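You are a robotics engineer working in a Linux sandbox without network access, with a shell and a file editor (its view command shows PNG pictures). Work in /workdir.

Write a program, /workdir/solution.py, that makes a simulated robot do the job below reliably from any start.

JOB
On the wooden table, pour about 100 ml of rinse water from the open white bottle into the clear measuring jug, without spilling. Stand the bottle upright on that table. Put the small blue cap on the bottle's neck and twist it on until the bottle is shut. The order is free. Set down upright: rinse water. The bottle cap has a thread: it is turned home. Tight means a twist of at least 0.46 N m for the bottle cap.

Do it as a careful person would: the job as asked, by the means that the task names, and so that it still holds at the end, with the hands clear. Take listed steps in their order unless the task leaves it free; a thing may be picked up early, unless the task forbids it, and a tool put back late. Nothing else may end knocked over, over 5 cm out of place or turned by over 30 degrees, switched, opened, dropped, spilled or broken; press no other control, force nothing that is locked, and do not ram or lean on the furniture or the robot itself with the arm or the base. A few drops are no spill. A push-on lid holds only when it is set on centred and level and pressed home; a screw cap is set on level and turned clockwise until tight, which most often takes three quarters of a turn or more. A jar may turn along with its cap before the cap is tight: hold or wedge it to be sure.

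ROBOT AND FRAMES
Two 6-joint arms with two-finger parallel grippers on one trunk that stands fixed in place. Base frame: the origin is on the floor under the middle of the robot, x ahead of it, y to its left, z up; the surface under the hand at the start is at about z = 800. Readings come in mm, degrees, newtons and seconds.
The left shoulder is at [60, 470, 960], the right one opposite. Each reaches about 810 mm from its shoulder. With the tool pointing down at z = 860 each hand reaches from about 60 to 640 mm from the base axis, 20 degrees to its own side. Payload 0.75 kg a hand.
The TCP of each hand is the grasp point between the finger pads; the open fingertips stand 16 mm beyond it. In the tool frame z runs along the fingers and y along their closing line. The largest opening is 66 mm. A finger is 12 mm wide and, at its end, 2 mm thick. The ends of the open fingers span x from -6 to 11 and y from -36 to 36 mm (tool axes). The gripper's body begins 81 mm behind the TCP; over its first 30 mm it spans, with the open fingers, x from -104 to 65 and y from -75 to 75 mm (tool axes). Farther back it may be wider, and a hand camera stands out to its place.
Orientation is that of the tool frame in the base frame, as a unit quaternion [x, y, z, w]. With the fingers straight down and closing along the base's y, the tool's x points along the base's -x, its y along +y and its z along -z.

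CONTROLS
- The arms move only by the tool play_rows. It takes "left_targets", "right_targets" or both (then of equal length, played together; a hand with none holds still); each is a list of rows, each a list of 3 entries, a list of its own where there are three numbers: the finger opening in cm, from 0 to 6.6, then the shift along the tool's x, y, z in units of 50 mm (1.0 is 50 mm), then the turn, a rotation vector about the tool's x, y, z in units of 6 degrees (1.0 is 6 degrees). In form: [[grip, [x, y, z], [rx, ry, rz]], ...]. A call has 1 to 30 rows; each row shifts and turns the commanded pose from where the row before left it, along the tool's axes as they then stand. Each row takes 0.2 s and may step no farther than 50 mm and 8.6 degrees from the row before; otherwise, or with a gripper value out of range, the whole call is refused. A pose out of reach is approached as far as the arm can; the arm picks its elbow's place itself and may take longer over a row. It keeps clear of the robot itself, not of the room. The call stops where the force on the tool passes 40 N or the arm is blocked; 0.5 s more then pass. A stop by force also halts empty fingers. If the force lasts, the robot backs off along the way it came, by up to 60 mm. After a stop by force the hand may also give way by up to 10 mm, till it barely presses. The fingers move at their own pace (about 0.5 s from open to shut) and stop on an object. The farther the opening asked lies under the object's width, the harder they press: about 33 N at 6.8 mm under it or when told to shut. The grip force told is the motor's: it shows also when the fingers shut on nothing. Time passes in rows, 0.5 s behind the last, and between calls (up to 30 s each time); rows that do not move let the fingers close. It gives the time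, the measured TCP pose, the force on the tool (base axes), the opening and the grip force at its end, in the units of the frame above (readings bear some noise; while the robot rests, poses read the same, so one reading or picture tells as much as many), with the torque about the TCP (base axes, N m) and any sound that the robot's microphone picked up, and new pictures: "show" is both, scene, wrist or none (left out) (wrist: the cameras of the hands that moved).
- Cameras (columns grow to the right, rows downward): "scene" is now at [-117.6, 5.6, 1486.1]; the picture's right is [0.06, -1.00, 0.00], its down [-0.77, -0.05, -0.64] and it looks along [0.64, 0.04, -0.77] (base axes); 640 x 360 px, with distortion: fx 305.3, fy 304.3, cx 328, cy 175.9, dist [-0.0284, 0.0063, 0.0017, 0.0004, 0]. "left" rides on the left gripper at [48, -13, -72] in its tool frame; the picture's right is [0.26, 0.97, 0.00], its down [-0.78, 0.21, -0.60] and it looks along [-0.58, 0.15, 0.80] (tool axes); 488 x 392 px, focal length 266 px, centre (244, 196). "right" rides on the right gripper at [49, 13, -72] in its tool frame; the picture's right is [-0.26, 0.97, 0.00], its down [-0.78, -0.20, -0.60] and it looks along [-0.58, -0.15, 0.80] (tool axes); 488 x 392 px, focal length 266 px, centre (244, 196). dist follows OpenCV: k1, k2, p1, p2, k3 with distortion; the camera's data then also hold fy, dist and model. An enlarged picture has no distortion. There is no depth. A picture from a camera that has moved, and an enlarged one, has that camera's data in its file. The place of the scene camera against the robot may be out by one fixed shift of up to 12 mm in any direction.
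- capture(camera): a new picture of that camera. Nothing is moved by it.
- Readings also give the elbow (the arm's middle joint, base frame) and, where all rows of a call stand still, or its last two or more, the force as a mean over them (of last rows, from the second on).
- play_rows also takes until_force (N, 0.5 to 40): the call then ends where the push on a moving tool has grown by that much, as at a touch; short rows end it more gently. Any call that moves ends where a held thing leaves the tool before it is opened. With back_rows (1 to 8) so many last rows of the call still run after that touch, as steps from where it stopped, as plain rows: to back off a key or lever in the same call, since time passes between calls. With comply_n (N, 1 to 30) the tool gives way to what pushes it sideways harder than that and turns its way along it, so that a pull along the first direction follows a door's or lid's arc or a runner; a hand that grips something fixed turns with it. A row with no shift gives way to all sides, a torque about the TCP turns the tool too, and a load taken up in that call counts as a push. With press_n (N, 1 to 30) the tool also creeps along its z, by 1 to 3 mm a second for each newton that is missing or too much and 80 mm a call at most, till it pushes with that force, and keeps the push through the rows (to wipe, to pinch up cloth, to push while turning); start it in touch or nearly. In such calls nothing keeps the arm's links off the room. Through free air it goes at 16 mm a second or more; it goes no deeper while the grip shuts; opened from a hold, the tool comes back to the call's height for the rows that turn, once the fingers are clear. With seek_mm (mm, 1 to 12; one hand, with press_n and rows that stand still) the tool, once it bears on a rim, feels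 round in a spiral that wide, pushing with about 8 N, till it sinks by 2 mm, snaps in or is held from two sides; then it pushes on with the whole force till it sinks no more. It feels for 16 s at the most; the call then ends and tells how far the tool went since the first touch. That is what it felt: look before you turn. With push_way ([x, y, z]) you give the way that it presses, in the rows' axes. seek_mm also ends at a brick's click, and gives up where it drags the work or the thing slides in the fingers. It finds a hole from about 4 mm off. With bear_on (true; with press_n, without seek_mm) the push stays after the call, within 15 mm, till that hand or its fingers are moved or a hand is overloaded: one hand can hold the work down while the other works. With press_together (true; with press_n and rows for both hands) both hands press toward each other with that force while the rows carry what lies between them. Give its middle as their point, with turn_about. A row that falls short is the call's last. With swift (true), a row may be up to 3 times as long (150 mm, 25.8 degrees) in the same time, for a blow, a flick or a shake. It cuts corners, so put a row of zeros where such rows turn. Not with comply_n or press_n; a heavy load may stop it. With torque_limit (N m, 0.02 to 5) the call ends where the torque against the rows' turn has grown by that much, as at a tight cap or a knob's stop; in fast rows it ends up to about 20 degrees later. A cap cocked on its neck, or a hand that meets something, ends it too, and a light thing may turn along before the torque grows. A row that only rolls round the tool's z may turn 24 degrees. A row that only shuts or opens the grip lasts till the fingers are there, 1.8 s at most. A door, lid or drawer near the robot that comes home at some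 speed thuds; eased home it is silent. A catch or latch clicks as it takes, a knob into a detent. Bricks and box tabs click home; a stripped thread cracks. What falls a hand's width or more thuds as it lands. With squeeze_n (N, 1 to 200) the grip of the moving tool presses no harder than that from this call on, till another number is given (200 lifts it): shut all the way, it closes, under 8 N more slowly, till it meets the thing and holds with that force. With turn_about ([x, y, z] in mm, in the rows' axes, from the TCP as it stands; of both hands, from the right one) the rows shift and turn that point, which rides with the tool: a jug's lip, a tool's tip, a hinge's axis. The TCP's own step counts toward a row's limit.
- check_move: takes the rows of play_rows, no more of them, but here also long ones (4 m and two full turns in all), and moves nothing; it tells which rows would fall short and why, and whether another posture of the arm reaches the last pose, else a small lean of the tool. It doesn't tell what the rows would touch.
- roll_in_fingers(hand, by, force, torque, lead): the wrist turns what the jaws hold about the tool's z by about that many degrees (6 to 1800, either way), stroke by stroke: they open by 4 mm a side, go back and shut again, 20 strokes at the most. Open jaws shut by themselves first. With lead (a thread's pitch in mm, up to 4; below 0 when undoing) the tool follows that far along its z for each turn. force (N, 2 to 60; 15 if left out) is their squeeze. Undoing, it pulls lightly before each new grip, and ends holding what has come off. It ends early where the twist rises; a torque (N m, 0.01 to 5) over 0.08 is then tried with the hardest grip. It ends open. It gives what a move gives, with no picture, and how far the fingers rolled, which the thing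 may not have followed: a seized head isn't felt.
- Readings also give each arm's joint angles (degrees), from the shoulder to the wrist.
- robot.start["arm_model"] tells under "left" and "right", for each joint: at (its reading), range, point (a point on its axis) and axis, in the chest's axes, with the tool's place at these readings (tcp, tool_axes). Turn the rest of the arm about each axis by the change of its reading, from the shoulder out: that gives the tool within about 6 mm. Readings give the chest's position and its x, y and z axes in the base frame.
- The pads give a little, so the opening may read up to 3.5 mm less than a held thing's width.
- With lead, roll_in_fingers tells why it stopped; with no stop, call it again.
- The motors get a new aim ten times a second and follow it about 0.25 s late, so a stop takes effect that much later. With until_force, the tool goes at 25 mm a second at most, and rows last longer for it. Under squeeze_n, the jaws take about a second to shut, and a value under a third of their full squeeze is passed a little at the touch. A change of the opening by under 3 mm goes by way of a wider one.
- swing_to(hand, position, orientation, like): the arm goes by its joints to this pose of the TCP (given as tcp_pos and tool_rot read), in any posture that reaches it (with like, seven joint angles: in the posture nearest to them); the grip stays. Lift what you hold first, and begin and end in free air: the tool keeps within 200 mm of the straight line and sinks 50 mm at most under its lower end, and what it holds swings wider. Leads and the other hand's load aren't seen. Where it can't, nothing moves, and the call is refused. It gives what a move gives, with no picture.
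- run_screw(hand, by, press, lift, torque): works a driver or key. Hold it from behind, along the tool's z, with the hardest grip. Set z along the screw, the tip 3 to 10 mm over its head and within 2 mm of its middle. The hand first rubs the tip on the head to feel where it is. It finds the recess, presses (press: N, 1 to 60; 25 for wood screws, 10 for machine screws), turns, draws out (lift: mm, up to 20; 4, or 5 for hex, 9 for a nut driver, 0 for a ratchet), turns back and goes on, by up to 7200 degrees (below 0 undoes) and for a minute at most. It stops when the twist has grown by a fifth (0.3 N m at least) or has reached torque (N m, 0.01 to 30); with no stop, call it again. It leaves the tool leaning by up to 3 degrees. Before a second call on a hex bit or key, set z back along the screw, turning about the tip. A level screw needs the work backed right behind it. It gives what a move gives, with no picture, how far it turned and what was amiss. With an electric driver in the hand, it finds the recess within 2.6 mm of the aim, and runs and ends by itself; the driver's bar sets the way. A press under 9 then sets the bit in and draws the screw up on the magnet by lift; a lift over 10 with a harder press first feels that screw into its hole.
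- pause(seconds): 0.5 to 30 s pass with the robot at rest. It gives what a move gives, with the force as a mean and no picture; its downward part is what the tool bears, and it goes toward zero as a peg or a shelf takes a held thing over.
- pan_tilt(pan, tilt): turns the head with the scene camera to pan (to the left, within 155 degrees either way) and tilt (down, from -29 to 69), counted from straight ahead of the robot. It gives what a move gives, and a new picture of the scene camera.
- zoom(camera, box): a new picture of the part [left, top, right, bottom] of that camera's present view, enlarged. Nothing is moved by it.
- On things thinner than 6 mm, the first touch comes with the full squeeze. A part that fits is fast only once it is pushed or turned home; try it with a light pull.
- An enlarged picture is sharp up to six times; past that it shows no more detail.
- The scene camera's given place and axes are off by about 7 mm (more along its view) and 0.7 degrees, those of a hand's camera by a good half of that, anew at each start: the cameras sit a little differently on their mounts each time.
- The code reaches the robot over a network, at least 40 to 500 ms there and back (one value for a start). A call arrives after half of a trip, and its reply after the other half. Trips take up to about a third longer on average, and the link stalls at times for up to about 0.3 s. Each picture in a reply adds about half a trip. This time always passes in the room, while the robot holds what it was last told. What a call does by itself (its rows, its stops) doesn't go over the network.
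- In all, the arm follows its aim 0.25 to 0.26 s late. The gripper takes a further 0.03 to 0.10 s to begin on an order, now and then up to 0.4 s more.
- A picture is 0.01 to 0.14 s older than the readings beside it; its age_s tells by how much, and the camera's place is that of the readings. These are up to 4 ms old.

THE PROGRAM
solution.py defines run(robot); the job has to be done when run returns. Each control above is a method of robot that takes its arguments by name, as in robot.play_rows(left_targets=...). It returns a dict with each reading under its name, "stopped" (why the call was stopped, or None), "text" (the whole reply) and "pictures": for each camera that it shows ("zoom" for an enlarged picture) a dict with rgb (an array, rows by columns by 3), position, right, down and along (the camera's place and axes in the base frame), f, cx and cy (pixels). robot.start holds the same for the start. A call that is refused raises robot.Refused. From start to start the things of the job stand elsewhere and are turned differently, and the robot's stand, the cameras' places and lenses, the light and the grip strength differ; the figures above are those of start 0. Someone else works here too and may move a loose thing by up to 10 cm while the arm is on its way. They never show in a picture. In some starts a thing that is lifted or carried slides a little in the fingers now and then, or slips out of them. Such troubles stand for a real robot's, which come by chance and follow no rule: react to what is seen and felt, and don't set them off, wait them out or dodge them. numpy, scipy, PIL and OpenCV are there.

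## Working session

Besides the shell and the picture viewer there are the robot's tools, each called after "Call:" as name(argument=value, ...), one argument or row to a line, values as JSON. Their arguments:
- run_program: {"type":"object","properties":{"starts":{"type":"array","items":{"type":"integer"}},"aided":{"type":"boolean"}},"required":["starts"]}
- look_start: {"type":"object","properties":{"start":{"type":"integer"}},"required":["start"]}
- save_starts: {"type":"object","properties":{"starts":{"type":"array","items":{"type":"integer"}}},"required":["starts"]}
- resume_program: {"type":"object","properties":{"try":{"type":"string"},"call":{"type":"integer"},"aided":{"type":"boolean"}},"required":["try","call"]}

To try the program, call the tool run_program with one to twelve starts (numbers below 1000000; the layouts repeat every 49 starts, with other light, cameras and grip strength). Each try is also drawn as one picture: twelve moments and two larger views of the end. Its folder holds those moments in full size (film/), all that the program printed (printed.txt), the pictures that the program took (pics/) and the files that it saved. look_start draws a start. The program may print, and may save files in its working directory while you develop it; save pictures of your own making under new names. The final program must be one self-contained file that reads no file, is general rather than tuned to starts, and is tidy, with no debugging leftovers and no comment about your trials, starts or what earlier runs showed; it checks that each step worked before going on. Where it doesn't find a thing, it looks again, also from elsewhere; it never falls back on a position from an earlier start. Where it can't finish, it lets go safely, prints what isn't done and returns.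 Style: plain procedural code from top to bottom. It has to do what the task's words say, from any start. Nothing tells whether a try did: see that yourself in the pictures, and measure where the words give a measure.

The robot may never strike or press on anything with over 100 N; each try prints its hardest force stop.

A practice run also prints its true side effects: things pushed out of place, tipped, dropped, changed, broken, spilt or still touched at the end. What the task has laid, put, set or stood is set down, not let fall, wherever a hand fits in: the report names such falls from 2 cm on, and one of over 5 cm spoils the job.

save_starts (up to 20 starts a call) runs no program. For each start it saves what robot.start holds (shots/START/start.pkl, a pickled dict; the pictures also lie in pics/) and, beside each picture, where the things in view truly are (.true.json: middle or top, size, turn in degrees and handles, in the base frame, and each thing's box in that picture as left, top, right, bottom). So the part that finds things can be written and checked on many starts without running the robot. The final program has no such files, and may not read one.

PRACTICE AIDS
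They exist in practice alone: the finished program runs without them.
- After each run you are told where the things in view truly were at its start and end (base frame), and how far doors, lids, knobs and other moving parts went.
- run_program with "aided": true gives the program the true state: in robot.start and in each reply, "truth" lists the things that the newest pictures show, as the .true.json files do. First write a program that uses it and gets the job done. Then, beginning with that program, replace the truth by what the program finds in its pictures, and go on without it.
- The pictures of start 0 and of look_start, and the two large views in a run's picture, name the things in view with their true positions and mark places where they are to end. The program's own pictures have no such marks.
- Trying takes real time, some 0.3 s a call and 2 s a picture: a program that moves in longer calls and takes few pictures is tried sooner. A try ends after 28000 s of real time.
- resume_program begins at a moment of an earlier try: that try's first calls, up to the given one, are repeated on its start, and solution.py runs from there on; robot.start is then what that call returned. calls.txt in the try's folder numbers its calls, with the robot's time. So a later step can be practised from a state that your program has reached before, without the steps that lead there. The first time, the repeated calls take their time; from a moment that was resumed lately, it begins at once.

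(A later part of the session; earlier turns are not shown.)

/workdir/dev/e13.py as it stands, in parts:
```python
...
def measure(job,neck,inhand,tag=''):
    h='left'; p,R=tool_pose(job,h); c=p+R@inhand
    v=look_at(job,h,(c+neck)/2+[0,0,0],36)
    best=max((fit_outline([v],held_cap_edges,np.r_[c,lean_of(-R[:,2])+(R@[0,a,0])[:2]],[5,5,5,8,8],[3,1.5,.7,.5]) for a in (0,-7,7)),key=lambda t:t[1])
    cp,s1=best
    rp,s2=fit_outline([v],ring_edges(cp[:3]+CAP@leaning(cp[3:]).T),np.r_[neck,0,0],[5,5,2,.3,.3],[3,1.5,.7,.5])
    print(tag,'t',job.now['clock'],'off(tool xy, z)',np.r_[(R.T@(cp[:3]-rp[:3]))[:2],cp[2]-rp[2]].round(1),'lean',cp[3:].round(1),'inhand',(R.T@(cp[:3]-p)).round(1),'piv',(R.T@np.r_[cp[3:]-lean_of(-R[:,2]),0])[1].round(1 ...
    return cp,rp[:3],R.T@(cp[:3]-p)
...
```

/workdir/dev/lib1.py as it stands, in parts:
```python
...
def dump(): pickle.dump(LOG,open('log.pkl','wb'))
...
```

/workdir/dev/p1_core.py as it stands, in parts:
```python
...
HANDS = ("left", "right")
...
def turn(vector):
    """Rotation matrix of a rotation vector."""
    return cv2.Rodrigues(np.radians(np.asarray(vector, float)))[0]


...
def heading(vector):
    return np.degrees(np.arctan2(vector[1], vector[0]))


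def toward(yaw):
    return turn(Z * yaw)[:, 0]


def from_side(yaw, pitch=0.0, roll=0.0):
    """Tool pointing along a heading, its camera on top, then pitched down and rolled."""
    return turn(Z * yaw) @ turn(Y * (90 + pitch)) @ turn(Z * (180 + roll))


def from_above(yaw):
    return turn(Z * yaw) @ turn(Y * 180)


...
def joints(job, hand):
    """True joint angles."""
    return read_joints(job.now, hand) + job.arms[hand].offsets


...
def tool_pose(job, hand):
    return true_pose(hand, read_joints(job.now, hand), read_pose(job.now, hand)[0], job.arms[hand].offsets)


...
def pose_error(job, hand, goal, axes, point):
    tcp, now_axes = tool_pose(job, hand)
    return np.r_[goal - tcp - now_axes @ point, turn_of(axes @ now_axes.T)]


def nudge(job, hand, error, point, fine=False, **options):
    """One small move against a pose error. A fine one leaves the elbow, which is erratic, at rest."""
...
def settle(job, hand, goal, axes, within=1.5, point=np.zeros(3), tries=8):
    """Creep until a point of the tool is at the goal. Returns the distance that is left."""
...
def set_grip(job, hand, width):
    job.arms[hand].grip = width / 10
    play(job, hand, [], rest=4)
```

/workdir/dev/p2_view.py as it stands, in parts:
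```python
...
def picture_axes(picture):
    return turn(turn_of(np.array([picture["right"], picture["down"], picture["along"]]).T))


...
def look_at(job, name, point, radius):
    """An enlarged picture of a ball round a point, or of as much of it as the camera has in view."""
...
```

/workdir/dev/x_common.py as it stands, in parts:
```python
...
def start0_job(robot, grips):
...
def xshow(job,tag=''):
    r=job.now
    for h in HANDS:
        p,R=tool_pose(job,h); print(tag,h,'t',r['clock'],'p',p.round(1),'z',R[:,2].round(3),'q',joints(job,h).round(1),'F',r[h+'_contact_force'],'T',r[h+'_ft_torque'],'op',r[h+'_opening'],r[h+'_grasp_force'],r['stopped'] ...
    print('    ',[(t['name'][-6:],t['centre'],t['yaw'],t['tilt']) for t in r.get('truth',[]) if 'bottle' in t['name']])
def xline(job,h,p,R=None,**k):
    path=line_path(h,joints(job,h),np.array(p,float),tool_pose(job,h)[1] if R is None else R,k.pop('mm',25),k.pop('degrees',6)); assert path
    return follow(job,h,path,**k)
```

```bash
cd /workdir; cat dev/reg.py dev/fit.py dev/e3.py dev/ortho.py dev/lay.py dev/vis.py; cat runs/022_start0/printed.txt | cut -c1-220 | head -40
```

```text
from ortho import *
import time
STEP=2.0
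def woodmask(im):
    f=cv2.GaussianBlur(im.astype(np.float32),(0,0),1)+1
    a=np.log(f[...,0]/f[...,1]); b=np.log(f[...,1]/f[...,2])
    return (a>0.0)&(a<0.6)&(b>0.1)&(b<0.8)&(f[...,1]>50)
def grain(im,ok):
    g=np.log(im[...,1].astype(np.float32)+5); w=ok.astype(np.float32)
    bl=lambda s: cv2.GaussianBlur(g*w,(0,0),s)/(cv2.GaussianBlur(w,(0,0),s)+1e-4)
    return np.clip((bl(1.0)-bl(7))*w,-.12,.12)
def match(Mg,Mok,Wg,Wok,search,half=22,stride=18):
    out=[];H,W=Mg.shape
    for i in range(half,H-half,stride):
        for j in range(half,W-half,stride):
            if Wok[i-half:i+half,j-half:j+half].mean()<0.93: continue
            i0,j0=max(0,i-half-search),max(0,j-half-search)
            S=Mg[i0:i+half+search,j0:j+half+search]
            if Mok[i0:i+half+search,j0:j+half+search].mean()<0.2: continue
            c=cv2.matchTemplate(S,Wg[i-half:i+half,j-half:j+half],cv2.TM_CCOEFF_NORMED)
            a,b=np.unravel_index(c.argmax(),c.shape)
            if c[a,b]<0.45 or not(0<a<c.shape[0]-1 and 0<b<c.shape[1]-1): continue
            da=(c[a-1,b]-c[a+1,b])/(2*(c[a-1,b]+c[a+1,b]-2*c[a,b])); db=(c[a,b-1]-c[a,b+1])/(2*(c[a,b-1]+c[a,b+1]-2*c[a,b]))
            out.append((i,j,i0+a+da+half,j0+b+db+half,c[a,b]))
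    return np.array(out).reshape(-1,5)
def world(ij): return np.c_[X0+(ij[:,0]-.5)*STEP,Y0+(ij[:,1]-.5)*STEP,np.full(len(ij),800.)]
def register(p,Mg,Mok,G):
    q=p
    for it,(search,tol) in enumerate([(60,6),(20,3),(6,1.5),(4,1)]):
        pb=dict(q); pb['rgb']=cv2.GaussianBlur(p['rgb'],(0,0),.7)
        im,ok=ortho(pb,G); d=G-q['position']; rr=np.linalg.norm(d,axis=2)
        ok&=woodmask(im)&(rr*rr/np.abs(d[...,2])/q['f']<9)
        m=match(Mg,Mok,grain(im,ok),ok,search)
        if len(m)<6: return None,len(m),0,None
        U=proj(q,world(m[:,:2])); P=world(m[:,2:4])
        K=np.array([[q['f'],0,q['cx']],[0,q['f'],q['cy']],[0,0,1]])
        Hm,inl=cv2.findHomography(P[:,:2],U,cv2.RANSAC,tol)
        if Hm is None: return None,len(m),0,None
        inl=inl[:,0]>0
        s=least_squares(lambda x:np.r_[(proj(moved(q,x),P[inl])-U[inl]).ravel(),x[:3]*3,x[3:]/100],np.zeros(6),x_scale=[.01]*3+[5]*3)
        q=moved(q,s.x)
    return q,inl.sum(),np.sqrt(np.mean(s.fun**2)),(P[inl],U[inl])
def edges(M,G,T):
    # table edge points in an ortho picture
    g=M.astype(np.float32); f=cv2.GaussianBlur(g[...,0]-g[...,2]*0.0,(0,0),1); b=cv2.GaussianBlur(g[...,2],(0,0),1); pts=[]
    for side,(ax,val,rng,img,sg) in enumerate([(0,T[0]-650,(T[1]-400,T[1]+400),f,1),(0,T[0]+650,(T[1]-400,T[1]+400),f,-1),(1,T[1]-440,(T[0]-600,T[0]+600),f,1),(1,T[1]+440,(T[0]-600,T[0]+600),b,-1)]):
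        for t in np.arange(*rng,10):
            c=int(val-(X0,Y0)[ax]); k=int(t-(Y0,X0)[ax])
            line=img[c-30:c+30,k] if ax==0 else img[k,c-30:c+30]
            if len(line)<60: continue
            d=np.diff(line)*sg; a=d.argmax()
            if 0<a<len(d)-1:
                v=c-30+a+.5+(d[a-1]-d[a+1])/(2*(d[a-1]+d[a+1]-2*d[a]))+(X0,Y0)[ax]
                pts.append((side,)+((v,k+Y0) if ax==0 else (k+X0,v)))
    return np.array(pts)
def hit(p,U,z=800):
    d=np.outer((U[:,0]-p['cx'])/p['f'],p['right'])+np.outer((U[:,1]-p['cy'])/p['f'],p['down'])+p['along']
    return p['position']+d*((z-p['position'][2])/d[:,2])[:,None]
def build(log):
    tiles=[r['pictures']['zoom'] for t,r in log if t=='tile']; T=[t for k,r in log if k=='scene' for t in r['truth'] if 'top' in t][0]['top']
    def mk(x,step):
        G=grid(step); M=np.zeros(G.shape,np.uint8)
        for p in tiles:
            im,ok=ortho(moved(p,x),G); M[ok]=im[ok]
        return M,G
    M,G=mk(np.zeros(6),1); e=edges(M,G,T); U=proj(tiles[0],np.c_[e[:,1:],np.full(len(e),800)]); sd=e[:,0].astype(int)
    def res(x):
        P=hit(moved(tiles[0],x[:6]),U); v=np.array([T[0]-x[6],T[0]+x[6],T[1]-x[7],T[1]+x[7]])
        return np.r_[P[np.arange(len(P)),sd//2]-v[sd],x[3:6]/7,x[:3]/.012,(x[6]-650)*W_,(x[7]-440)*W_]
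    for W_ in (0,3):
        s=least_squares(res,np.r_[np.zeros(6),650,440],loss='soft_l1',f_scale=.5); print('scene fix',np.degrees(s.x[:3]).round(2),s.x[3:].round(1),np.median(abs(s.fun)))
    M,G=mk(s.x[:6],1); M=cv2.GaussianBlur(M,(0,0),.8)[::2,::2]; G=grid(2)
    ok=woodmask(M)&(abs(G[...,0]-T[0])<645)&(abs(G[...,1]-T[1])<435)
    return grain(M,ok),ok,G
if __name__=='__main__':
    import sys
    log=pickle.load(open(sys.argv[1]+'/log.pkl','rb')); Mg,Mok,G=build(log); out=[]
    for tag,r in log:
        for h in SIDE:
            if tag in (h,'start'):
                p=r['pictures'][h]; t0=time.time(); q,n,e,pu=register(p,Mg,Mok,G)
                if q is None: print(h,'fail',n); continue
                A=lambda c:np.array([c['right'],c['down'],c['along']]).T
                dR=A(q)@np.linalg.inv(A(p)); t,R=pose(r,h); tt=q['position']+dR@(t-p['position'])
                print(h,joints(r,h).round(),n,round(e,2),'dtcp',(tt-t).round(),'drot',np.degrees(Rot.from_matrix(dR).as_rotvec()).round(1))
                out.append(dict(h=h,q=joints(r,h),t=t,R=R,p={k:v for k,v in p.items() if k!='rgb'},true={k:v for k,v in q.items() if k!='rgb'},n=n,e=e,pu=pu,F=r[h+'_contact_force'],T=r[h+'_ft_torque']))
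    pickle.dump(out,open(sys.argv[1]+'/reg.pkl','wb'))
from reg import *
import sys
D=pickle.load(open(sys.argv[1]+'/reg.pkl','rb')); log=pickle.load(open(sys.argv[1]+'/log.pkl','rb'))
CT={h:cam_in_tool(log[0][1],h) for h in SIDE}
sc=[r for t,r in log if t=='tile'][0]['pictures']['zoom']
def frames(h,q):
    s=SIDE[h]; o=SHOULDER[h]
    R1=rot(Z,s*q[0]); R2=R1@rot(Y,q[1]); e=o+R2@[60,0,300]; R3=R2@rot(Y,q[2]); w=e+R3@[0,0,300]; R4=R3@rot(Z,s*q[3]); R5=R4@rot(Y,q[4]); R6=R5@rot(Z,s*q[5])
    return [(o,s*Z),(o,R1[:,1]),(e,R2[:,1]),(w,s*R3[:,2]),(w,R4[:,1]),(w,s*R5[:,2])],e,w,R6
def torques(h,q):
    F,e,w,R=frames(h,q); o=SHOULDER[h]
    masses=[(1,(o+e)/2,1.2),(2,(e+w)/2,1.0),(3,w,.5),(5,w+R[:,2]*90,.7)]
    return np.array([sum(np.cross(c-F[j][0],[0,0,-9.81e-3*m])@F[j][1] for k,c,m in masses if k>=j) for j in range(6)])
for d in D: d['tau']=torques(d['h'],d['q']); d['pu']=(d['pu'][0][::6],d['pu'][1][::6]); d['us']=proj(sc,d['pu'][0])
def unpack(x,spec):
    o={};i=0
    for k,n,s in spec: o[k]=x[i:i+n]*s;i+=n
    return o
def camera(d,P):
    h=d['h']; g=lambda k,n:P.get(k+h,np.zeros(n))
    dq=g('dq',6)+g('k',6)*d['tau']+g('b',6)*np.tanh(d['tau']/.1)+g('sc',6)*d['q']/100
    p0,R0=fk(h,d['q'])[:2]; p,R=fk(h,d['q']+dq)[:2]
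    dR=R@R0.T; p=d['t']+p-p0; R=dR@d['R']
    b=g('base',6); Rb=Rot.from_rotvec(np.radians(b[:3])).as_matrix(); p=SHOULDER[h]+Rb@(p-SHOULDER[h])+b[3:]; R=Rb@R
    m=g('mount',6); A=R@Rot.from_rotvec(np.radians(m[:3])).as_matrix()@CT[h][1]
    return dict(d['p'],position=p+R@(CT[h][0]+m[3:]),right=A[:,0],down=A[:,1],along=A[:,2])
def fit(spec):
    def res(x):
        P=unpack(x,spec); s=moved(sc,np.r_[np.radians(P['scene'][:3]),P['scene'][3:]])
        return np.concatenate([(proj(camera(d,P),hit(s,d['us']))-d['pu'][1]).ravel() for d in D]+[x*.5])
    s=least_squares(res,np.zeros(sum(n for k,n,_ in spec)),max_nfev=12); P=unpack(s.x,spec)
    print('rms',np.sqrt(np.mean(s.fun**2)).round(2))
    for k,v in P.items(): print('  ',k,v.round(2))
    return P
base=[('scene',6,np.array([1,1,1,7,7,7]))]
def per(k,s): return [(k+h,6,np.array(s)) for h in SIDE]
if __name__=='__main__':
  m=per('mount',[1,1,1,8,8,8]); dq=per('dq',[3]*6); k=per('k',[.3,.3,.3,1,1,1])
  fit(base+m+dq); fit(base+m+dq+k); fit(base+m+dq+k+per('base',[1,1,1,10,10,10]));  fit(base+m+dq+k+per('base',[1,1,1,10,10,10])+per('b',[.3]*6)+per('sc',[.5]*6))
def run(robot):
    r=robot.start; CT={h:cam_in_tool(r,h) for h in SIDE}; log=[]
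    def keep(r,tag): log.append((tag,r))
    keep(r,'start')
    park={h:ik(h,np.array([300,-470*SIDE[h],1160.]),down_R(0))[0] for h in SIDE}
    for h in SIDE: r=play(robot,h,glide_rows(h,joints(r,h),park[h],6.6))
    r=robot.pan_tilt(pan=5,tilt=45); keep(r,'scene'); c=r['pictures']['scene']
    T=[t for t in r['truth'] if 'top' in t][0]['top']
    u=proj(c,[[T[0]+a*620,T[1]+b*420,800] for a in(-1,1) for b in (-1,1)]); lo=u.min(0)-8; hi=u.max(0)+8
    for i in range(2):
        for j in range(3):
            w=(hi-lo)/[2,3]; b=np.r_[lo+w*[i,j]-3,lo+w*[i+1,j+1]+3]
            keep(robot.zoom(camera='scene',box=[int(x) for x in np.clip(b,0,[640,360,640,360])]),'tile')
    rng=np.random.default_rng(1)
    for h in ['right','left']:
        n=0;Q=[]
        while len(Q)<22:
            q=rng.uniform([10,-20,20,-100,-70,-170],[65,50,130,100,115,170])
            p,R,e,w=fk(h,q); cp=p+R@CT[h][0]; al=R@CT[h][1][:,2]
            if p[2]<1090 or p[2]>1200 or w[2]<1090 or al[2]>-0.55 or p[0]<260 or (p-R[:,0]*104-R[:,2]*95)[2]<1050: continue
            g=cp+al*(800-cp[2])/al[2]
            if not(T[0]-520<g[0]<T[0]+50 and abs(g[1]-T[1])<270) or -SIDE[h]*p[1]<-150: continue
            Q.append(q)
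        cur=joints(r,h)
        while Q:
            k=int(np.argmin([np.abs(q-cur).sum() for q in Q])); q=Q.pop(k)
            lowest=min(fk(h,cur+(q-cur)*t)[0][2] for t in np.linspace(0,1,20))
            if lowest<1070:
                mid=(cur+q)/2; mid[1]-=20
                r=play(robot,h,glide_rows(h,cur,mid,6.6)); cur=joints(r,h)
            r=play(robot,h,glide_rows(h,cur,q,6.6)+still(6.6,3),show='wrist'); cur=joints(r,h)
            print(h,(cur-q).round(1))
            keep(r,h)
        r=play(robot,h,glide_rows(h,cur,park[h]+[0,-15,0,0,0,0],6.6))
    pickle.dump(log,open('log.pkl','wb'))
from vis import *
from scipy.optimize import least_squares
X0,X1,Y0,Y1=150,1600,-480,750
def grid(step=1.0):
    xs=np.arange(X0,X1,step); ys=np.arange(Y0,Y1,step)
    G=np.stack(np.meshgrid(xs,ys,indexing='ij'),-1); return np.dstack([G,np.full(G.shape[:2],800.)])
def ortho(p,G):
    u=proj(p,G).astype(np.float32); front=((G-p['position'])@p['along'])>20
    im=cv2.remap(p['rgb'],u[...,0]-.5,u[...,1]-.5,cv2.INTER_LINEAR)
    h,w=p['rgb'].shape[:2]
    ok=front&(u[...,0]>2)&(u[...,0]<w-2)&(u[...,1]>2)&(u[...,1]<h-2)
    return im,ok
def moved(p,x):
    R=Rot.from_rotvec(x[:3]).as_matrix(); q=dict(p)
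    q['position']=p['position']+x[3:]
    for k in ('right','down','along'): q[k]=R@p[k]
    return q
if __name__=='__main__':
    log=pickle.load(open('runs/008_start0/log.pkl','rb')); G=grid()
    M=np.zeros(G.shape,np.uint8)
    for tag,r in log:
        if tag=='tile':
            im,ok=ortho(r['pictures']['zoom'],G); M[ok]=im[ok]; print(r['pictures']['zoom']['f'])
    cv2.rectangle(M,(-370-Y0,230-X0),(470-Y0,1470-X0),(0,255,0),1)
    w=[r for t,r in log if t=='right'][3]['pictures']['right']
    im,ok=ortho(w,G); im[~ok]=0
    save([cv2.resize(i[::-1,::-1],None,fx=.6,fy=.6,interpolation=cv2.INTER_AREA) for i in (M,im)])
import json,glob,pickle
import numpy as np
def truth(s):
    T={}
    for c in ['scene','left','right']:
        d=json.load(open(f'/workdir/shots/{s}/pics/000_{c}.true.json'))
        for t in d['things']:
            T[t['name']]=t
    return T
if __name__=='__main__':
  for s in range(60):
    T=truth(s); d=pickle.load(open(f'/workdir/shots/{s}/start.pkl','rb'))
    b=T.get('rinse water bottle',{}); j=T.get('measuring jug',{}); c=T.get('bottle cap',{}); t=T.get('ring stand',{})
    print(s,'B',b.get('centre'),b.get('size'),'J',j.get('centre'),j.get('yaw'),j.get('size'),'C',c.get('centre'),'T',t.get('top'),d['head pan, tilt'],[k for k in T if k not in('rinse water bottle','measuring jug','bottle cap','ring stand')])
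import json,numpy as np,cv2
exec(open('/workdir/dev/lib0.py').read())
def load(f):
    f=f.replace('.png','').replace('.json','')
    p={k:(np.array(v) if isinstance(v,list) else v) for k,v in json.load(open(f+'.json')).items()}
    p['rgb']=cv2.imread(f+'.png')[:,:,::-1].copy(); return p
def circ(c,r,n=60,R=np.eye(3)):
    a=np.linspace(0,2*np.pi,n); return np.array(c)+(np.c_[np.cos(a),np.sin(a),0*a]*r)@R.T
def draw(im,p,P,col=(0,255,0),s=1):
    u=(proj(p,P))*s; cv2.polylines(im,[np.round(u*16).astype(np.int32)],False,col,1,cv2.LINE_AA,4)
def save(ims,name='/workdir/dev/m.png',cols=3):
    w=max(i.shape[1] for i in ims);h=max(i.shape[0] for i in ims);rows=(len(ims)+cols-1)//cols
    W=np.zeros((h*rows,w*min(cols,len(ims)),3),np.uint8)
    for k,i in enumerate(ims): W[k//cols*h:k//cols*h+i.shape[0],k%cols*w:k%cols*w+i.shape[1]]=i
    cv2.imwrite(name,W[:,:,::-1])
---- s 0 0
start t 135.9 off(tool xy, z) [-1.9  0.4  4.1] lean [1.1 0. ] inhand [-1.4 -1.  20.6] piv -1.1 neck [369.5  89.9 987.8] 0.73 1.0 F [6.6, -6.2, -1.9]
1.3666705730027138
hover t 145.9 off(tool xy, z) [ 1.1 -0.6  2.6] lean [0.7 0.1] inhand [-1.5 -0.9 20.7] piv -1.2 neck [369.7  89.9 987.5] 0.68 1.0 F [-5.4, 6.3, -1.6]
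down-3 t 148.1 off(tool xy, z) [-0.5  0.9  0.9] lean [1.2 0.2] inhand [-1.3 -0.9 20.5] piv -0.9 neck [369.7  89.9 987.6] 0.72 1.0 F [-2.8, 5.4, 1.5]
down-6 t 149.9 off(tool xy, z) [-1.   0.1 -5.2] lean [2.  0.8] inhand [-1.4 -0.9 20.6] piv -1.1 neck [369.7  90.1 987.6] 0.71 1.0 F [-13.6, 16.4, -6.9]
down-11 t 151.8 off(tool xy, z) [ 0.1  0.1 -6.2] lean [1.  0.6] inhand [-0.9 -1.  20.1] piv -0.1 neck [369.7  90.1 987.9] 0.68 1.0 F [0.4, -0.5, 5.3]
[('bottle', [367.0, 90.0, 894.0], -18.0, 0), ('le cap', [368.0, 90.0, 1003.0], -11.0, 0)] 47.9
---- t 0 0
start t 156.0 off(tool xy, z) [-0.9  0.   6.6] lean [1.3 0.5] inhand [-1.4 -1.  20.6] piv -1.0 neck [368.8  90.2 988. ] 0.76 1.0 F [17.3, -21.7, 6.2]
0.828941476037595
hover t 159.6 off(tool xy, z) [1.6 0.5 6. ] lean [8.5 1.4] inhand [-1.4 -1.  20.6] piv -1.0 neck [368.7  90.5 987.1] 0.77 1.0 F [-16.9, 22.0, -9.2]
hook t 161.6 off(tool xy, z) [ 1.8 -0.2 -1.1] lean [9.6 1.8] inhand [-1.3 -1.  20.5] piv -0.9 neck [368.8  90.6 986.8] 0.68 1.0 F [-12.9, 16.0, -3.1]
pull t 164.0 off(tool xy, z) [ 0.5 -0.4 -6. ] lean [11.1  2.6] inhand [-1.5 -1.  20.7] piv -1.2 neck [368.4  90.7 987. ] 0.65 1.0 F [-15.2, 20.0, -7.5]
level t 166.2 off(tool xy, z) [ 0.1  0.  -9.6] lean [-0.1  0. ] inhand [-0.7 -1.1 20.2] piv 1.1 neck [369.   90.6 988.1] 0.68 1.0 F [17.4, -22.1, 5.4]
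home t 168.4 off(tool xy, z) [-0.1  0.1 -9.8] lean [-0.4 -0.2] inhand [-1.  -1.  20.2] piv 0.2 neck [368.5  91.2 988.2] 0.68 0.97 F [13.4, -18.9, 7.7]
[('bottle', [367.0, 91.0, 895.0], -18.0, 0), ('le cap', [367.0, 91.0, 1004.0], -10.0, 1)] 46.8
---- s 1 0
start t 172.7 off(tool xy, z) [-0.7  0.2  6. ] lean [0.5 0. ] inhand [-1.5 -0.9 20.7] piv -0.9 neck [368.2  91.3 989.3] 0.75 1.0 F [-5.2, 7.2, -0.4]
0.48211571699822636
hover t 177.2 off(tool xy, z) [0.7 0.2 2.9] lean [0.6 0.6] inhand [-1.4 -0.9 20.7] piv -0.8 neck [368.5  91.1 988.4] 0.74 1.0 F [0.7, -2.8, -4.5]
down-3 t 179.3 off(tool xy, z) [ 2.3 -1.7  0.3] lean [ 0.6 -0. ] inhand [-0.9 -1.  20.1] piv 0.1 neck [368.6  91.  987.9] 0.71 0.83 F [-14.2, 19.2, -7.4]
down-6 t 181.5 off(tool xy, z) [ 2.1 -1.1 -0.4] lean [1.2 0.9] inhand [-1.  -0.9 20.2] piv -0.0 neck [368.8  90.9 987.9] 0.71 0.9 F [-15.1, 18.2, -5.0]
[('bottle', [368.0, 90.0, 894.0], -18.0, 0), ('le cap', [368.0, 91.0, 1005.0], -10.0, 0)] 46.5
---- t 1 1
start t 186.5 off(tool xy, z) [-0.7  0.2  8.2] lean [0.9 0.3] inhand [-1.5 -0.9 20.7] piv -0.9 neck [369.1  90.7 988.2] 0.74 1.0 F [16.0, -21.2, 7.0]
0.9775491762353332
hover t 190.2 off(tool xy, z) [1.6 1.6 5.1] lean [8.8 1.6] inhand [-1.5 -0.9 20.7] piv -0.8 neck [369.1  91.1 987.5] 0.77 1.0 F [-17.6, 21.9, -9.9]
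hook t 192.1 off(tool xy, z) [ 2.9 -0.1 -1.5] lean [8.8 2.2] inhand [-1.1 -0.9 20.4] piv -0.1 neck [369.6  90.9 987.4] 0.63 1.0 F [-16.7, 22.3, -4.6]
pull t 194.1 off(tool xy, z) [ 2.2 -0.1 -1.5] lean [9.4 2.7] inhand [-1.1 -0.9 20.3] piv -0.1 neck [369.   91.4 987.1] 0.63 1.0 F [-13.7, 15.9, -3.9]
level t 196.3 off(tool xy, z) [-0.4  0.7 -2.8] lean [3.4 1. ] inhand [-1.9 -1.  20.7] piv -3.1 neck [369.3  90.8 988.7] 0.72 1.0 F [13.5, -16.6, 6.8]
[('bottle', [368.0, 90.0, 894.0], -18.0, 0), ('le cap', [368.0, 90.0, 1004.0], -10.0, 2)] 46.4
---- s 0 1.5
start t 201.6 off(tool xy, z) [ 0.2 -0.1  7.6] lean [3.1 0.7] inhand [-1.9 -1.  20.6] piv -3.1 neck [369.3  91.  987.9] 0.71 1.0 F [14.0, -15.8, 7.9]
0.4834985294600467
hover t 210.1 off(tool xy, z) [-0.6  1.7  2.2] lean [3.1 1.2] inhand [-1.9 -1.  20.6] piv -3.0 neck [369.3  90.8 988.3] 0.75 0.98 F [-9.1, 10.3, -4.8]
down-3 t 212.0 off(tool xy, z) [-0.1  0.6 -0.7] lean [3.4 1. ] inhand [-1.9 -1.  20.6] piv -3.0 neck [369.5  91.  988.2] 0.76 1.0 F [-2.4, 3.0, 3.4]
down-6 t 213.9 off(tool xy, z) [-0.   1.1 -3.1] lean [3.6 1.1] inhand [-2.  -1.  20.7] piv -3.1 neck [369.6  91.  988.3] 0.71 0.92 F [3.3, -2.2, 5.9]
down-11 t 215.9 off(tool xy, z) [-0.   0.4 -8.9] lean [3.5 1.6] inhand [-1.5 -1.  20.2] piv -2.1 neck [369.1  91.3 988.2] 0.7 0.94 F [-13.2, 16.2, -6.1]
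[('bottle', [368.0, 91.0, 894.0], -18.0, 0), ('le cap', [369.0, 90.0, 1004.0], -10.0, 2)] 45.9
```

View /workdir/start0/pics/000_scene.png

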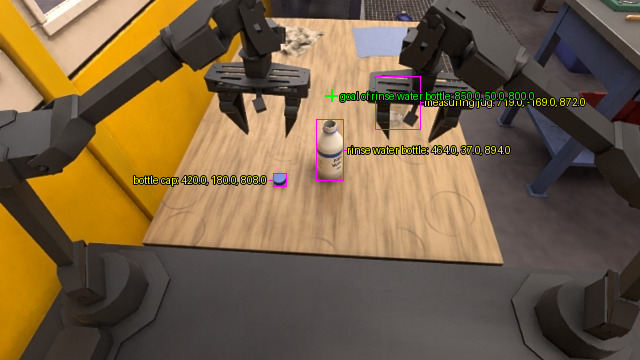

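```bash
cd /workdir; sed -n '1,/^def run/p' dev/e13.py | head -n -1 > dev/x_cap.py
cat > dev/e14.py <<'EOF'
def run(robot):
    job=start0_job(robot,{'left':0,'right':0}); h='left'
    job.lenses={g:SimpleNamespace(focal=np.array([265.8,265.8]),centre=np.array([244.,196]),size=np.array([488,392]),dist=None) for g in HANDS}
    neck=np.array([368.,90,988]); inh=np.array([-1.5,-1,20.6]); R0=from_above(heading(-tool_pose(job,h)[1][:,0]))
    globals()['log']=lambda *a:None
    def go(goal,R,free=True,fine=False): nudge(job,h,pose_error(job,h,goal,R,inh),inh,free=free,fine=fine)
    cp,neck,inh=measure(job,neck,inh,'start')
    Rt=R0@turn(Y*-8)
    if (Rt@X)[2]>0: Rt=R0@turn(Y*8)
    b=R0@[1.5,0,0]
    print(settle(job,h,neck+b+[0,0,5],Rt,1.0,inh)); cp,neck,inh=measure(job,neck,inh,'hover')
    go(neck+b+[0,0,-4],Rt,free=False,fine=True)
    go(neck-b+[0,0,-5],Rt,free=False,fine=True)
    go(neck-b*.5+[0,0,-8],R0,free=False); cp,_,inh=measure(job,neck,inh,'level')
    go(neck+[0,0,-13],R0,free=False); cp,_,inh=measure(job,neck,inh,'home')
    xshow(job,'home')
    tot=0
    for k in range(15):
        r=job.now=robot.play_rows(left_targets=[[0,[0,0,0.1/50],[0,0,10/6]]]*2+[[0,[0,0,0],[0,0,0]]]*2,show='wrist' if k%3==0 else 'none')
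        tot+=20
        p,R=tool_pose(job,h)
        print(tot,'q7',joints(job,h)[5].round(1),'cap',(p+R@inh).round(1),'Tz',(R.T@r['left_ft_torque']).round(2),'F',r['left_contact_force'],'op',r['left_opening'],r['right_opening'],'RT',r['right_ft_torque'],r['stopped'],r.get('sound',''),[(t['name'][-6:],t['centre'],t['yaw'],t['tilt']) for t in r.get('truth',[]) if 'bottle' in t['name']] if k%3==0 else '')
        if abs((R.T@r['left_ft_torque'])[2])>.6: break
    print(r['text'])
EOF
cat dev/p1_core.py dev/p2_view.py dev/p3_shapes.py dev/x_common.py dev/x_cap.py dev/e14.py > solution.py
```

```text
(no output)
```

Call:
resume_program(
  try="runs/020_start0",
  call=83,
  aided=true,
)

```text
start 0: the program ran to its end; ended at 170 s after 25 calls; force stops 0; side effects: water bottle is still touched; water bottle/cap is still touched; picture: runs/023_start0/film.png
truly, at the start (base frame, mm): rinse water bottle middle [464.0, 37.0, 894.0], turned -25.0 degrees; measuring jug middle [719.0, -169.0, 872.0], turned -81.0 degrees; ring stand top [850.0, 50.0, 800.0], turned -90.0 degrees; bottle cap middle [420.0, 180.0, 808.0], turned -90.0 degrees
truly, at the end (base frame, mm): rinse water bottle middle [371.0, 93.0, 894.0], turned -38.0 degrees; measuring jug middle [719.0, -169.0, 872.0], turned -81.0 degrees; ring stand top [850.0, 50.0, 800.0], turned -90.0 degrees; bottle cap middle [370.0, 93.0, 984.0], turned 63.0 degrees
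00 q7 50.0 cap [368.5  90.6 977.9] Tz [-0.66  0.41 -0.09] F [6.1, -7.2, 4.3] op 36.1 46.6 RT [0.14, -0.21, -0.03] None  
120 q7 30.1 cap [369.1  91.  977.8] Tz [-0.33  0.5  -0.07] F [5.7, -5.8, 2.6] op 36.1 46.6 RT [-0.14, -0.09, 0.06] None  
140 q7 10.2 cap [369.3  91.  977.6] Tz [-0.15 -0.16 -0.05] F [-0.2, 1.8, -2.1] op 36.1 46.6 RT [-0.18, 0.04, -0.01] None  [('bottle', [369.0, 88.0, 895.0], -18.0, 2), ('le cap', [370.0, 91.0, 986.0], -150.0, 2)]
160 q7 -10.0 cap [369.3  91.2 977.3] Tz [-0.17 -0.28 -0.05] F [0.8, 0.4, -3.0] op 36.1 46.2 RT [-0.12, -0.01, -0.04] None  
180 q7 -30.2 cap [369.2  91.5 977.4] Tz [-0.3  -0.29 -0.03] F [-2.8, 4.6, -4.6] op 36.1 46.2 RT [-0.12, 0.01, 0.0] None  
200 q7 -50.2 cap [368.9  91.7 977.2] Tz [-0.09  0.09 -0.07] F [4.2, -4.2, 0.0] op 36.1 46.0 RT [0.03, -0.05, -0.06] None  [('bottle', [368.0, 90.0, 895.0], -18.0, 1), ('le cap', [370.0, 91.0, 985.0], 150.0, 1)]
220 q7 -69.9 cap [368.5  92.1 977.1] Tz [ 0.05  0.08 -0.05] F [0.4, 0.2, -2.1] op 36.1 46.0 RT [0.0, -0.08, -0.03] None  
240 q7 -89.8 cap [368.3  92.4 977.2] Tz [ 0.1   0.03 -0.12] F [0.5, 0.3, -2.1] op 36.1 46.0 RT [0.06, -0.07, -0.09] None  
260 q7 -108.1 cap [368.5  92.6 976.1] Tz [ 0.5  -0.09 -0.55] F [10.5, -11.6, 4.0] op 36.1 44.5 RT [-0.18, -0.14, -0.57] None  [('bottle', [367.0, 91.0, 895.0], -20.0, 1), ('le cap', [368.0, 91.0, 984.0], 92.0, 0)]
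280 q7 -128.9 cap [369.1  93.5 975.8] Tz [-0.13 -0.03 -0.31] F [5.8, -4.7, 0.6] op 36.1 41.1 RT [0.28, -0.16, -0.09] None  
300 q7 -146.7 cap [370.6  95.1 975.6] Tz [ 0.1  -0.09 -1.  ] F [4.6, -3.8, -0.8] op 36.1 35.1 RT [0.29, -0.06, -0.93] None  
clock: 170.4
left_tcp_pos: [370.1, 90.5, 995.3]
left_tool_rot: [0.989, -0.144, 0.013, 0.008]
left_contact_force: [4.6, -3.8, -0.8]
left_mean force: [4.5, -4.46, -0.75]
left_ft_torque: [0.11, 0.06, 1.0]
left_opening: 36.1
left_grasp_force: 33.2
left_joint angles: [50.9, 25.9, 0.0, 65.8, -0.4, 86.6, -145.7]
left_elbow: [175.3, 324.8, 1205.0]
right_tcp_pos: [412.4, 65.3, 966.5]
right_tool_rot: [0.593, 0.368, 0.607, -0.381]
right_contact_force: [-2.8, -0.9, -1.5]
right_mean force: [-2.55, -0.68, -0.68]
right_ft_torque: [0.29, -0.06, -0.93]
right_opening: 35.1
right_grasp_force: 33.0
right_joint angles: [53.4, 36.2, 0.0, 97.1, -14.7, -45.8, -169.1]
right_elbow: [193.0, -289.5, 1168.1]
left joints allow a turn about the tool's z of: [20.0, -320.0]
chest position: [-0.1, -0.0, 959.9]
chest axes: [[1.0, 0.0, 0.0], [0.0, 1.0, 0.0], [0.0, 0.0, 1.0]]
head pan, tilt: [3.6, 50.4]
```

```bash
cd /workdir; tail -16 runs/023_start0/calls.txt | cut -c1-150
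cat > dev/e15.py <<'EOF'
def run(robot):
    job=start0_job(robot,{'left':0,'right':0}); h='left'
    def rep(r,tag):
        p,R=tool_pose(job,h)
        print(tag,'q7',joints(job,h)[5].round(1),'z',p[2].round(1),'Tz',(R.T@r['left_ft_torque']).round(2)[2],'op',r['right_opening'],'RT',r['right_ft_torque'][2],'Rz',r['right_tcp_pos'][2],r['stopped'],r.get('sound',''))
    for k in range(12):
        r=job.now=robot.play_rows(left_targets=[[0,[0,0,0],[0,0,2/6]]]+[[0,[0,0,0],[0,0,0]]]*2)
        rep(r,k)
        if abs(r['left_ft_torque'][2])>.72: break
    print([(t['name'][-6:],t['centre'],t['yaw'],t['tilt']) for t in robot.capture(camera='left')['truth'] if 'bottle' in t['name']])
    r=job.now=robot.pause(seconds=3); rep(r,'pause')
    for k in range(14):
        r=job.now=robot.play_rows(left_targets=[[0,[0,0,0],[0,0,-1/6]]]+[[0,[0,0,0],[0,0,0]]]*2)
        rep(r,-k)
    print([(t['name'][-6:],t['centre'],t['yaw'],t['tilt']) for t in robot.capture(camera='left')['truth'] if 'bottle' in t['name']])
EOF
cat dev/p1_core.py dev/p2_view.py dev/p3_shapes.py dev/x_common.py dev/x_cap.py dev/e15.py > solution.py
```

```text
93 145.7 s zoom
94 148.1 s play_rows
95 150.1 s play_rows
96 151.6 s play_rows
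97 153.0 s play_rows
98 154.6 s play_rows
99 156.0 s play_rows
100 157.5 s play_rows
101 159.0 s play_rows
102 160.4 s play_rows
103 161.9 s play_rows
104 163.4 s play_rows
105 164.9 s play_rows
106 166.9 s play_rows
107 168.9 s play_rows
108 170.4 s play_rows
```

Call:
resume_program(
  try="runs/023_start0",
  call=105,
  aided=true,
)

```text
start 0: the program ran to its end; ended at 202 s after 29 calls; force stops 0; side effects: water bottle is still touched; water bottle/cap is still touched; picture: runs/024_start0/film.png
truly, at the start (base frame, mm): rinse water bottle middle [464.0, 37.0, 894.0], turned -25.0 degrees; measuring jug middle [719.0, -169.0, 872.0], turned -81.0 degrees; ring stand top [850.0, 50.0, 800.0], turned -90.0 degrees; bottle cap middle [420.0, 180.0, 808.0], turned -90.0 degrees
truly, at the end (base frame, mm): rinse water bottle middle [368.0, 90.0, 895.0], turned -17.0 degrees; measuring jug middle [719.0, -169.0, 872.0], turned -81.0 degrees; ring stand top [850.0, 50.0, 800.0], turned -90.0 degrees; bottle cap middle [368.0, 92.0, 985.0], turned 101.0 degrees
0 q7 -91.9 z 996.9 Tz -0.06 op 45.7 RT -0.03 Rz 956.9 None 
1 q7 -93.8 z 996.8 Tz -0.12 op 45.7 RT -0.09 Rz 956.7 None 
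2 q7 -95.6 z 996.6 Tz -0.16 op 45.7 RT -0.12 Rz 956.6 None 
3 q7 -97.2 z 996.5 Tz -0.23 op 45.7 RT -0.17 Rz 956.5 None 
4 q7 -98.9 z 996.3 Tz -0.3 op 45.7 RT -0.18 Rz 956.2 None 
5 q7 -100.9 z 996.3 Tz -0.35 op 45.6 RT -0.29 Rz 956.2 None 
6 q7 -102.9 z 996.5 Tz -0.43 op 45.5 RT -0.3 Rz 956.5 None 
7 q7 -104.6 z 996.6 Tz -0.41 op 45.5 RT -0.3 Rz 956.6 None 
8 q7 -106.3 z 996.8 Tz -0.57 op 45.5 RT -0.37 Rz 956.8 None 
9 q7 -107.9 z 996.9 Tz -0.61 op 45.5 RT -0.44 Rz 956.9 None 
10 q7 -109.8 z 996.9 Tz -0.7 op 45.3 RT -0.46 Rz 957.0 None 
11 q7 -111.7 z 996.9 Tz -0.67 op 45.1 RT -0.48 Rz 957.2 None 
[('bottle', [368.0, 89.0, 895.0], -19.0, 2), ('le cap', [369.0, 92.0, 985.0], 91.0, 2)]
pause q7 -112.2 z 996.7 Tz -0.55 op 45.1 RT -0.44 Rz 957.1 None 
0 q7 -112.3 z 996.6 Tz -0.29 op 45.3 RT -0.24 Rz 957.1 None 
-1 q7 -112.4 z 996.4 Tz 0.06 op 45.3 RT 0.03 Rz 957.2 None 
-2 q7 -112.3 z 996.4 Tz 0.31 op 45.3 RT 0.23 Rz 957.2 None 
-3 q7 -112.3 z 996.4 Tz 0.48 op 45.3 RT 0.34 Rz 957.2 None 
-4 q7 -111.9 z 996.4 Tz 0.6 op 45.3 RT 0.44 Rz 957.2 None 
-5 q7 -110.3 z 996.3 Tz 0.48 op 44.3 RT 0.26 Rz 957.8 None 
-6 q7 -110.0 z 996.3 Tz 0.7 op 44.3 RT 0.49 Rz 957.9 None 
-7 q7 -108.6 z 996.2 Tz 0.68 op 44.2 RT 0.47 Rz 957.9 None 
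-8 q7 -107.9 z 996.4 Tz 0.68 op 44.2 RT 0.47 Rz 958.0 None 
-9 q7 -106.4 z 996.5 Tz 0.62 op 44.0 RT 0.46 Rz 958.3 None 
-10 q7 -105.3 z 996.7 Tz 0.54 op 44.0 RT 0.49 Rz 958.4 None 
-11 q7 -103.9 z 996.8 Tz 0.51 op 44.0 RT 0.44 Rz 958.5 None 
-12 q7 -102.9 z 996.9 Tz 0.48 op 44.0 RT 0.44 Rz 958.6 None 
-13 q7 -101.9 z 996.9 Tz 0.45 op 44.0 RT 0.39 Rz 958.6 None 
[('bottle', [368.0, 90.0, 895.0], -17.0, 2), ('le cap', [368.0, 92.0, 985.0], 101.0, 2)]
```

```bash
cd /workdir; cat $(ls -d runs/* | tail -1)/printed.txt | cut -c1-200
```

```text
0 q7 -91.9 z 996.9 Tz -0.06 op 45.7 RT -0.03 Rz 956.9 None 
1 q7 -93.8 z 996.8 Tz -0.12 op 45.7 RT -0.09 Rz 956.7 None 
2 q7 -95.6 z 996.6 Tz -0.16 op 45.7 RT -0.12 Rz 956.6 None 
3 q7 -97.2 z 996.5 Tz -0.23 op 45.7 RT -0.17 Rz 956.5 None 
4 q7 -98.9 z 996.3 Tz -0.3 op 45.7 RT -0.18 Rz 956.2 None 
5 q7 -100.9 z 996.3 Tz -0.35 op 45.6 RT -0.29 Rz 956.2 None 
6 q7 -102.9 z 996.5 Tz -0.43 op 45.5 RT -0.3 Rz 956.5 None 
7 q7 -104.6 z 996.6 Tz -0.41 op 45.5 RT -0.3 Rz 956.6 None 
8 q7 -106.3 z 996.8 Tz -0.57 op 45.5 RT -0.37 Rz 956.8 None 
9 q7 -107.9 z 996.9 Tz -0.61 op 45.5 RT -0.44 Rz 956.9 None 
10 q7 -109.8 z 996.9 Tz -0.7 op 45.3 RT -0.46 Rz 957.0 None 
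11 q7 -111.7 z 996.9 Tz -0.67 op 45.1 RT -0.48 Rz 957.2 None 
[('bottle', [368.0, 89.0, 895.0], -19.0, 2), ('le cap', [369.0, 92.0, 985.0], 91.0, 2)]
pause q7 -112.2 z 996.7 Tz -0.55 op 45.1 RT -0.44 Rz 957.1 None 
0 q7 -112.3 z 996.6 Tz -0.29 op 45.3 RT -0.24 Rz 957.1 None 
-1 q7 -112.4 z 996.4 Tz 0.06 op 45.3 RT 0.03 Rz 957.2 None 
-2 q7 -112.3 z 996.4 Tz 0.31 op 45.3 RT 0.23 Rz 957.2 None 
-3 q7 -112.3 z 996.4 Tz 0.48 op 45.3 RT 0.34 Rz 957.2 None 
-4 q7 -111.9 z 996.4 Tz 0.6 op 45.3 RT 0.44 Rz 957.2 None 
-5 q7 -110.3 z 996.3 Tz 0.48 op 44.3 RT 0.26 Rz 957.8 None 
-6 q7 -110.0 z 996.3 Tz 0.7 op 44.3 RT 0.49 Rz 957.9 None 
-7 q7 -108.6 z 996.2 Tz 0.68 op 44.2 RT 0.47 Rz 957.9 None 
-8 q7 -107.9 z 996.4 Tz 0.68 op 44.2 RT 0.47 Rz 958.0 None 
-9 q7 -106.4 z 996.5 Tz 0.62 op 44.0 RT 0.46 Rz 958.3 None 
-10 q7 -105.3 z 996.7 Tz 0.54 op 44.0 RT 0.49 Rz 958.4 None 
-11 q7 -103.9 z 996.8 Tz 0.51 op 44.0 RT 0.44 Rz 958.5 None 
-12 q7 -102.9 z 996.9 Tz 0.48 op 44.0 RT 0.44 Rz 958.6 None 
-13 q7 -101.9 z 996.9 Tz 0.45 op 44.0 RT 0.39 Rz 958.6 None 
[('bottle', [368.0, 90.0, 895.0], -17.0, 2), ('le cap', [368.0, 92.0, 985.0], 101.0, 2)]
```

```bash
cd /workdir
cat dev/e7.py; sed -n 15,25p runs/009_start0/calls.txt; head -c 1500 runs/009_start0/printed.txt
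```

```text
def run(robot):
    init(robot); h='right'
    grip(robot,h,5.5)
    ST['scene']=robot.capture(camera='scene')['pictures']['scene']
    J=np.array([719.,-169,800]); B=np.array([463.,37,800])
    Rl=side_R(-35,-15); pl=place('left',Rl,J+[0,0,80],480)
    tline(robot,'left',tpose('left')[0]+[-30,100,30])
    tglide(robot,'left',pl,Rl)
    R=side_R(66); p=B+[0,0,169]-R[:,2]*4
    settle(robot,h,p,R,tol=.7); grip(robot,h,0,show='scene'); inhand(h,'grip')
    for i in range(4):
        tline(robot,h,p+[0,0,20*(i+1)],R,mm=5); inhand(h,'lift')
    yaw=40; left=rot(Z,yaw+90)@X; p0=tpose(h)[0]; p1=J+[0,0,300]+left*150
    for t in (.2,.4,.6,.8,1):
        tline(robot,h,p0+(p1-p0)*t,side_R(66+(yaw-66)*t),mm=10); inhand(h,'carry')
    tline(robot,h,J+[0,0,280]+left*40,side_R(yaw,0,45),mm=10,deg=4); inhand(h,'45')
    for a in (60,68,72,75,78,81,84):
        p=J+[0,0,145+70+max(0,70-a)*1.5]+left*25; R=side_R(yaw,0,a)
        tline(robot,h,p,R,mm=8,deg=1.5,hold=8); inhand(h,str(a))
        if a>70: robot.capture(camera='right'); tzoom(robot,'left',J+[0,0,100],130,str(a))
    for i in range(2):
        robot.pause(seconds=4); robot.capture(camera='right'); tzoom(robot,'left',J+[0,0,30],60,'end')
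    tline(robot,h,J+[0,0,250]+left*25,side_R(yaw,0,55),mm=8,deg=3,hold=20)
    tzoom(robot,'scene',J+[0,0,30],60,'end')
    tzoom(robot,'left',J+[0,0,30],60,'end')
    dump()
15 32.5 s play_rows
16 33.6 s play_rows
17 34.6 s play_rows
18 35.7 s play_rows
19 36.8 s play_rows
20 36.9 s zoom
21 38.6 s play_rows
22 38.8 s zoom
  settle right [ 1.4  0.8 -8.1] [-0.5  0.5 -0. ]
  settle right [-0.1 -0.1 -0.4] [-0.1 -0.  -0. ]
  settle right [ 0.8  0.1 22.5] [ 1.3 -1.   0.2]
  settle right [-0.1 -0.9 -0.5] [ 0.1 -0.1 -0.2]
[ 369.65445238  140.71689888 1063.67691769]
  settle right [  0.    2.3 -17.4] [-0.9  1.3  0.2]
  settle right [-0.1 -1.   2.3] [ 0.1 -0.4 -0.2]
  settle right [-0.6 -0.8  2.1] [-0.1 -0.  -0.1]
  settle right [-0.6 -0.8  2.1] [-0.1 -0.  -0.1]
  settle right [-0.8  1.   5.1] [ 0.1 -0.4  0.3]
 right t 38.6 p [464.3  35.9 973.5] z [ 0.407  0.913 -0.015] x [0.008 0.013 1.   ] q [  45.    36.1   93.3  -31.6  -43.  -156. ] F [7.3, 5.5, -1.2] T [0.33, -0.13, 0.11] op 30.3 32.8 None []
{'name': 'rinse water bottle', 'centre': [463.0, 37.0, 894.0], 'size': [72.0, 72.0, 188.0], 'yaw': -25.0, 'tilt': 0, 'foot_top_z': [800.0, 988.0]}
```

```bash
cd /workdir; cat > dev/e16.py <<'EOF'
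def run(robot):
    job=start0_job(robot,{'left':6.6,'right':0}); h='right'
    globals()['log']=lambda *a:None
    job.lenses={g:SimpleNamespace(focal=np.array([265.8,265.8]),centre=np.array([244.,196]),size=np.array([488,392]),dist=None) for g in HANDS}
    r=robot.capture(camera='scene'); s=r['pictures']['scene']
    job.scene_pose=(np.array(s['position']),picture_axes(s)); job.scene_error=np.zeros(6)
    job.lenses['scene']=SimpleNamespace(focal=np.array([s['f'],s['fy']]),centre=np.array([s['cx'],s['cy']]),size=np.array([640,360]),dist=s['dist'])
    L=[]
    def snap(tag,cam,P,rad):
        v=look_at(job,cam,P,rad); L.append((tag,cam,v.rgb,v.position,v.axes,v.focal,v.centre,tool_pose(job,h)))
    xline(job,'left',tool_pose(job,'left')[0]+[0,60,90]); xline(job,'left',[300,470,1160],from_above(0))
    set_grip(job,h,60)
    J=np.array([719.,-169,800]); B=np.array([463.,37,800]); pitch=15
    R=from_side(66,pitch); p=B+[0,0,170]
    xline(job,h,p,R); settle(job,h,p,R,1.0); snap('open',h,B+[0,0,175],40)
    set_grip(job,h,0); xshow(job,'grip'); snap('grip',h,B+[0,0,175],40)
    xline(job,h,p+[0,0,30],R,mm=10); xshow(job,'lift'); snap('lift',h,tool_pose(job,h)[0],40)
    yaw=50; m=toward(yaw+90); R=from_side(yaw,pitch)
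    xline(job,h,J-m*165+[0,0,200],R,mm=20); xshow(job,'ready'); snap('ready',h,tool_pose(job,h)[0],40)
    def pose(back,z,tilt):
        T=turn(np.cross(Z,m)*tilt); return J-m*back+Z*z-T@Z*18,T@R
    snap('empty','scene',J+Z*30,70)
    xline(job,h,*pose(120,235,45),mm=15,degrees=5)
    xline(job,h,*pose(35,228,68),mm=15,degrees=4); settle(job,h,*pose(35,228,68),2.5); xshow(job,'68'); snap('68',h,tool_pose(job,h)[0],40)
    for a in (76,79,81):
        xline(job,h,*pose(22,213,a),mm=5,degrees=1); xshow(job,str(a))
        print(pose_error(job,h,*pose(22,213,a),np.zeros(3)))
        for k in range(3):
            snap('%d'%a,'scene',J+Z*110,140); snap('%d'%a,'scene',J+Z*30,70)
            if k==0: snap('%d'%a,h,tool_pose(job,h)[0],60)
            robot.pause(seconds=1.5)
    xline(job,h,*pose(30,225,68),mm=8,degrees=3); robot.pause(seconds=2)
    snap('end','scene',J+Z*30,70);snap('end','scene',J+Z*110,140)
    pickle.dump(L,open('log.pkl','wb'))
EOF
cat dev/p1_core.py dev/p2_view.py dev/p3_shapes.py dev/x_common.py dev/e16.py > solution.py
```

```text
(no output)
```

Call:
resume_program(
  try="runs/009_start0",
  call=21,
  aided=true,
)

```text
start 0: the program crashed; ended at 54 s after 12 calls; force stops 0; side effects: water bottle is still touched; picture: runs/025_start0/film.png
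truly, at the start (base frame, mm): rinse water bottle middle [464.0, 37.0, 894.0], turned -25.0 degrees; measuring jug middle [719.0, -169.0, 872.0], turned -81.0 degrees; ring stand top [850.0, 50.0, 800.0], turned -90.0 degrees; bottle cap middle [420.0, 180.0, 808.0], turned -90.0 degrees
truly, at the end (base frame, mm): rinse water bottle middle [462.0, 37.0, 905.0], turned -25.0 degrees; measuring jug middle [719.0, -169.0, 872.0], turned -81.0 degrees; ring stand top [850.0, 50.0, 800.0], turned -90.0 degrees; bottle cap middle [420.0, 180.0, 808.0], turned -90.0 degrees
grip left t 51.6 p [ 337.7  331.8 1150. ] z [-0.168 -0.845 -0.508] q [  -5.6   -8.7  101.3 -122.2 -103.2 -136.5] F [-7.7, -1.6, -3.6] T [-0.09, -0.12, 0.23] op 65.8 0.1 None 
grip right t 51.6 p [464.4  36.  969.4] z [ 0.397  0.88  -0.262] q [  45.4   32.1   90.3  -51.7  -25.2 -136.1] F [-9.1, -11.6, 4.0] T [0.12, 0.13, 0.13] op 31.3 32.9 None 
     [('bottle', [463.0, 37.0, 894.0], -25.0, 0), ('le cap', [420.0, 180.0, 808.0], -90.0, 0)]
lift left t 53.9 p [ 337.8  331.9 1150.2] z [-0.171 -0.845 -0.507] q [  -5.6   -8.6  101.3 -122.2 -103.2 -136.5] F [-6.4, -2.1, -2.7] T [-0.11, -0.11, 0.18] op 65.8 0.0 None 
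lift right t 53.9 p [463.7  35.6 980.3] z [ 0.392  0.872 -0.292] q [  45.5   30.6   89.2  -59.9  -22.5 -127.9] F [2.6, 1.0, -14.1] T [0.32, -0.05, 0.21] op 31.3 33.0 None 
     [('bottle', [462.0, 37.0, 905.0], -25.0, 1), ('le cap', [420.0, 180.0, 808.0], -90.0, 0)]
Traceback (most recent call last):
  File "solution.py", line 513, in run
    xline(job,h,J-m*165+[0,0,200],R,mm=20); xshow(job,'ready'); snap('ready',h,tool_pose(job,h)[0],40)
    ~~~~~^^^^^^^^^^^^^^^^^^^^^^^^^^^^^^^^^
  File "solution.py", line 493, in xline
    path=line_path(h,joints(job,h),np.array(p,float),tool_pose(job,h)[1] if R is None else R,k.pop('mm',25),k.pop('degrees',6)); assert path
                                                                                                                                        ^^^^
AssertionError
```

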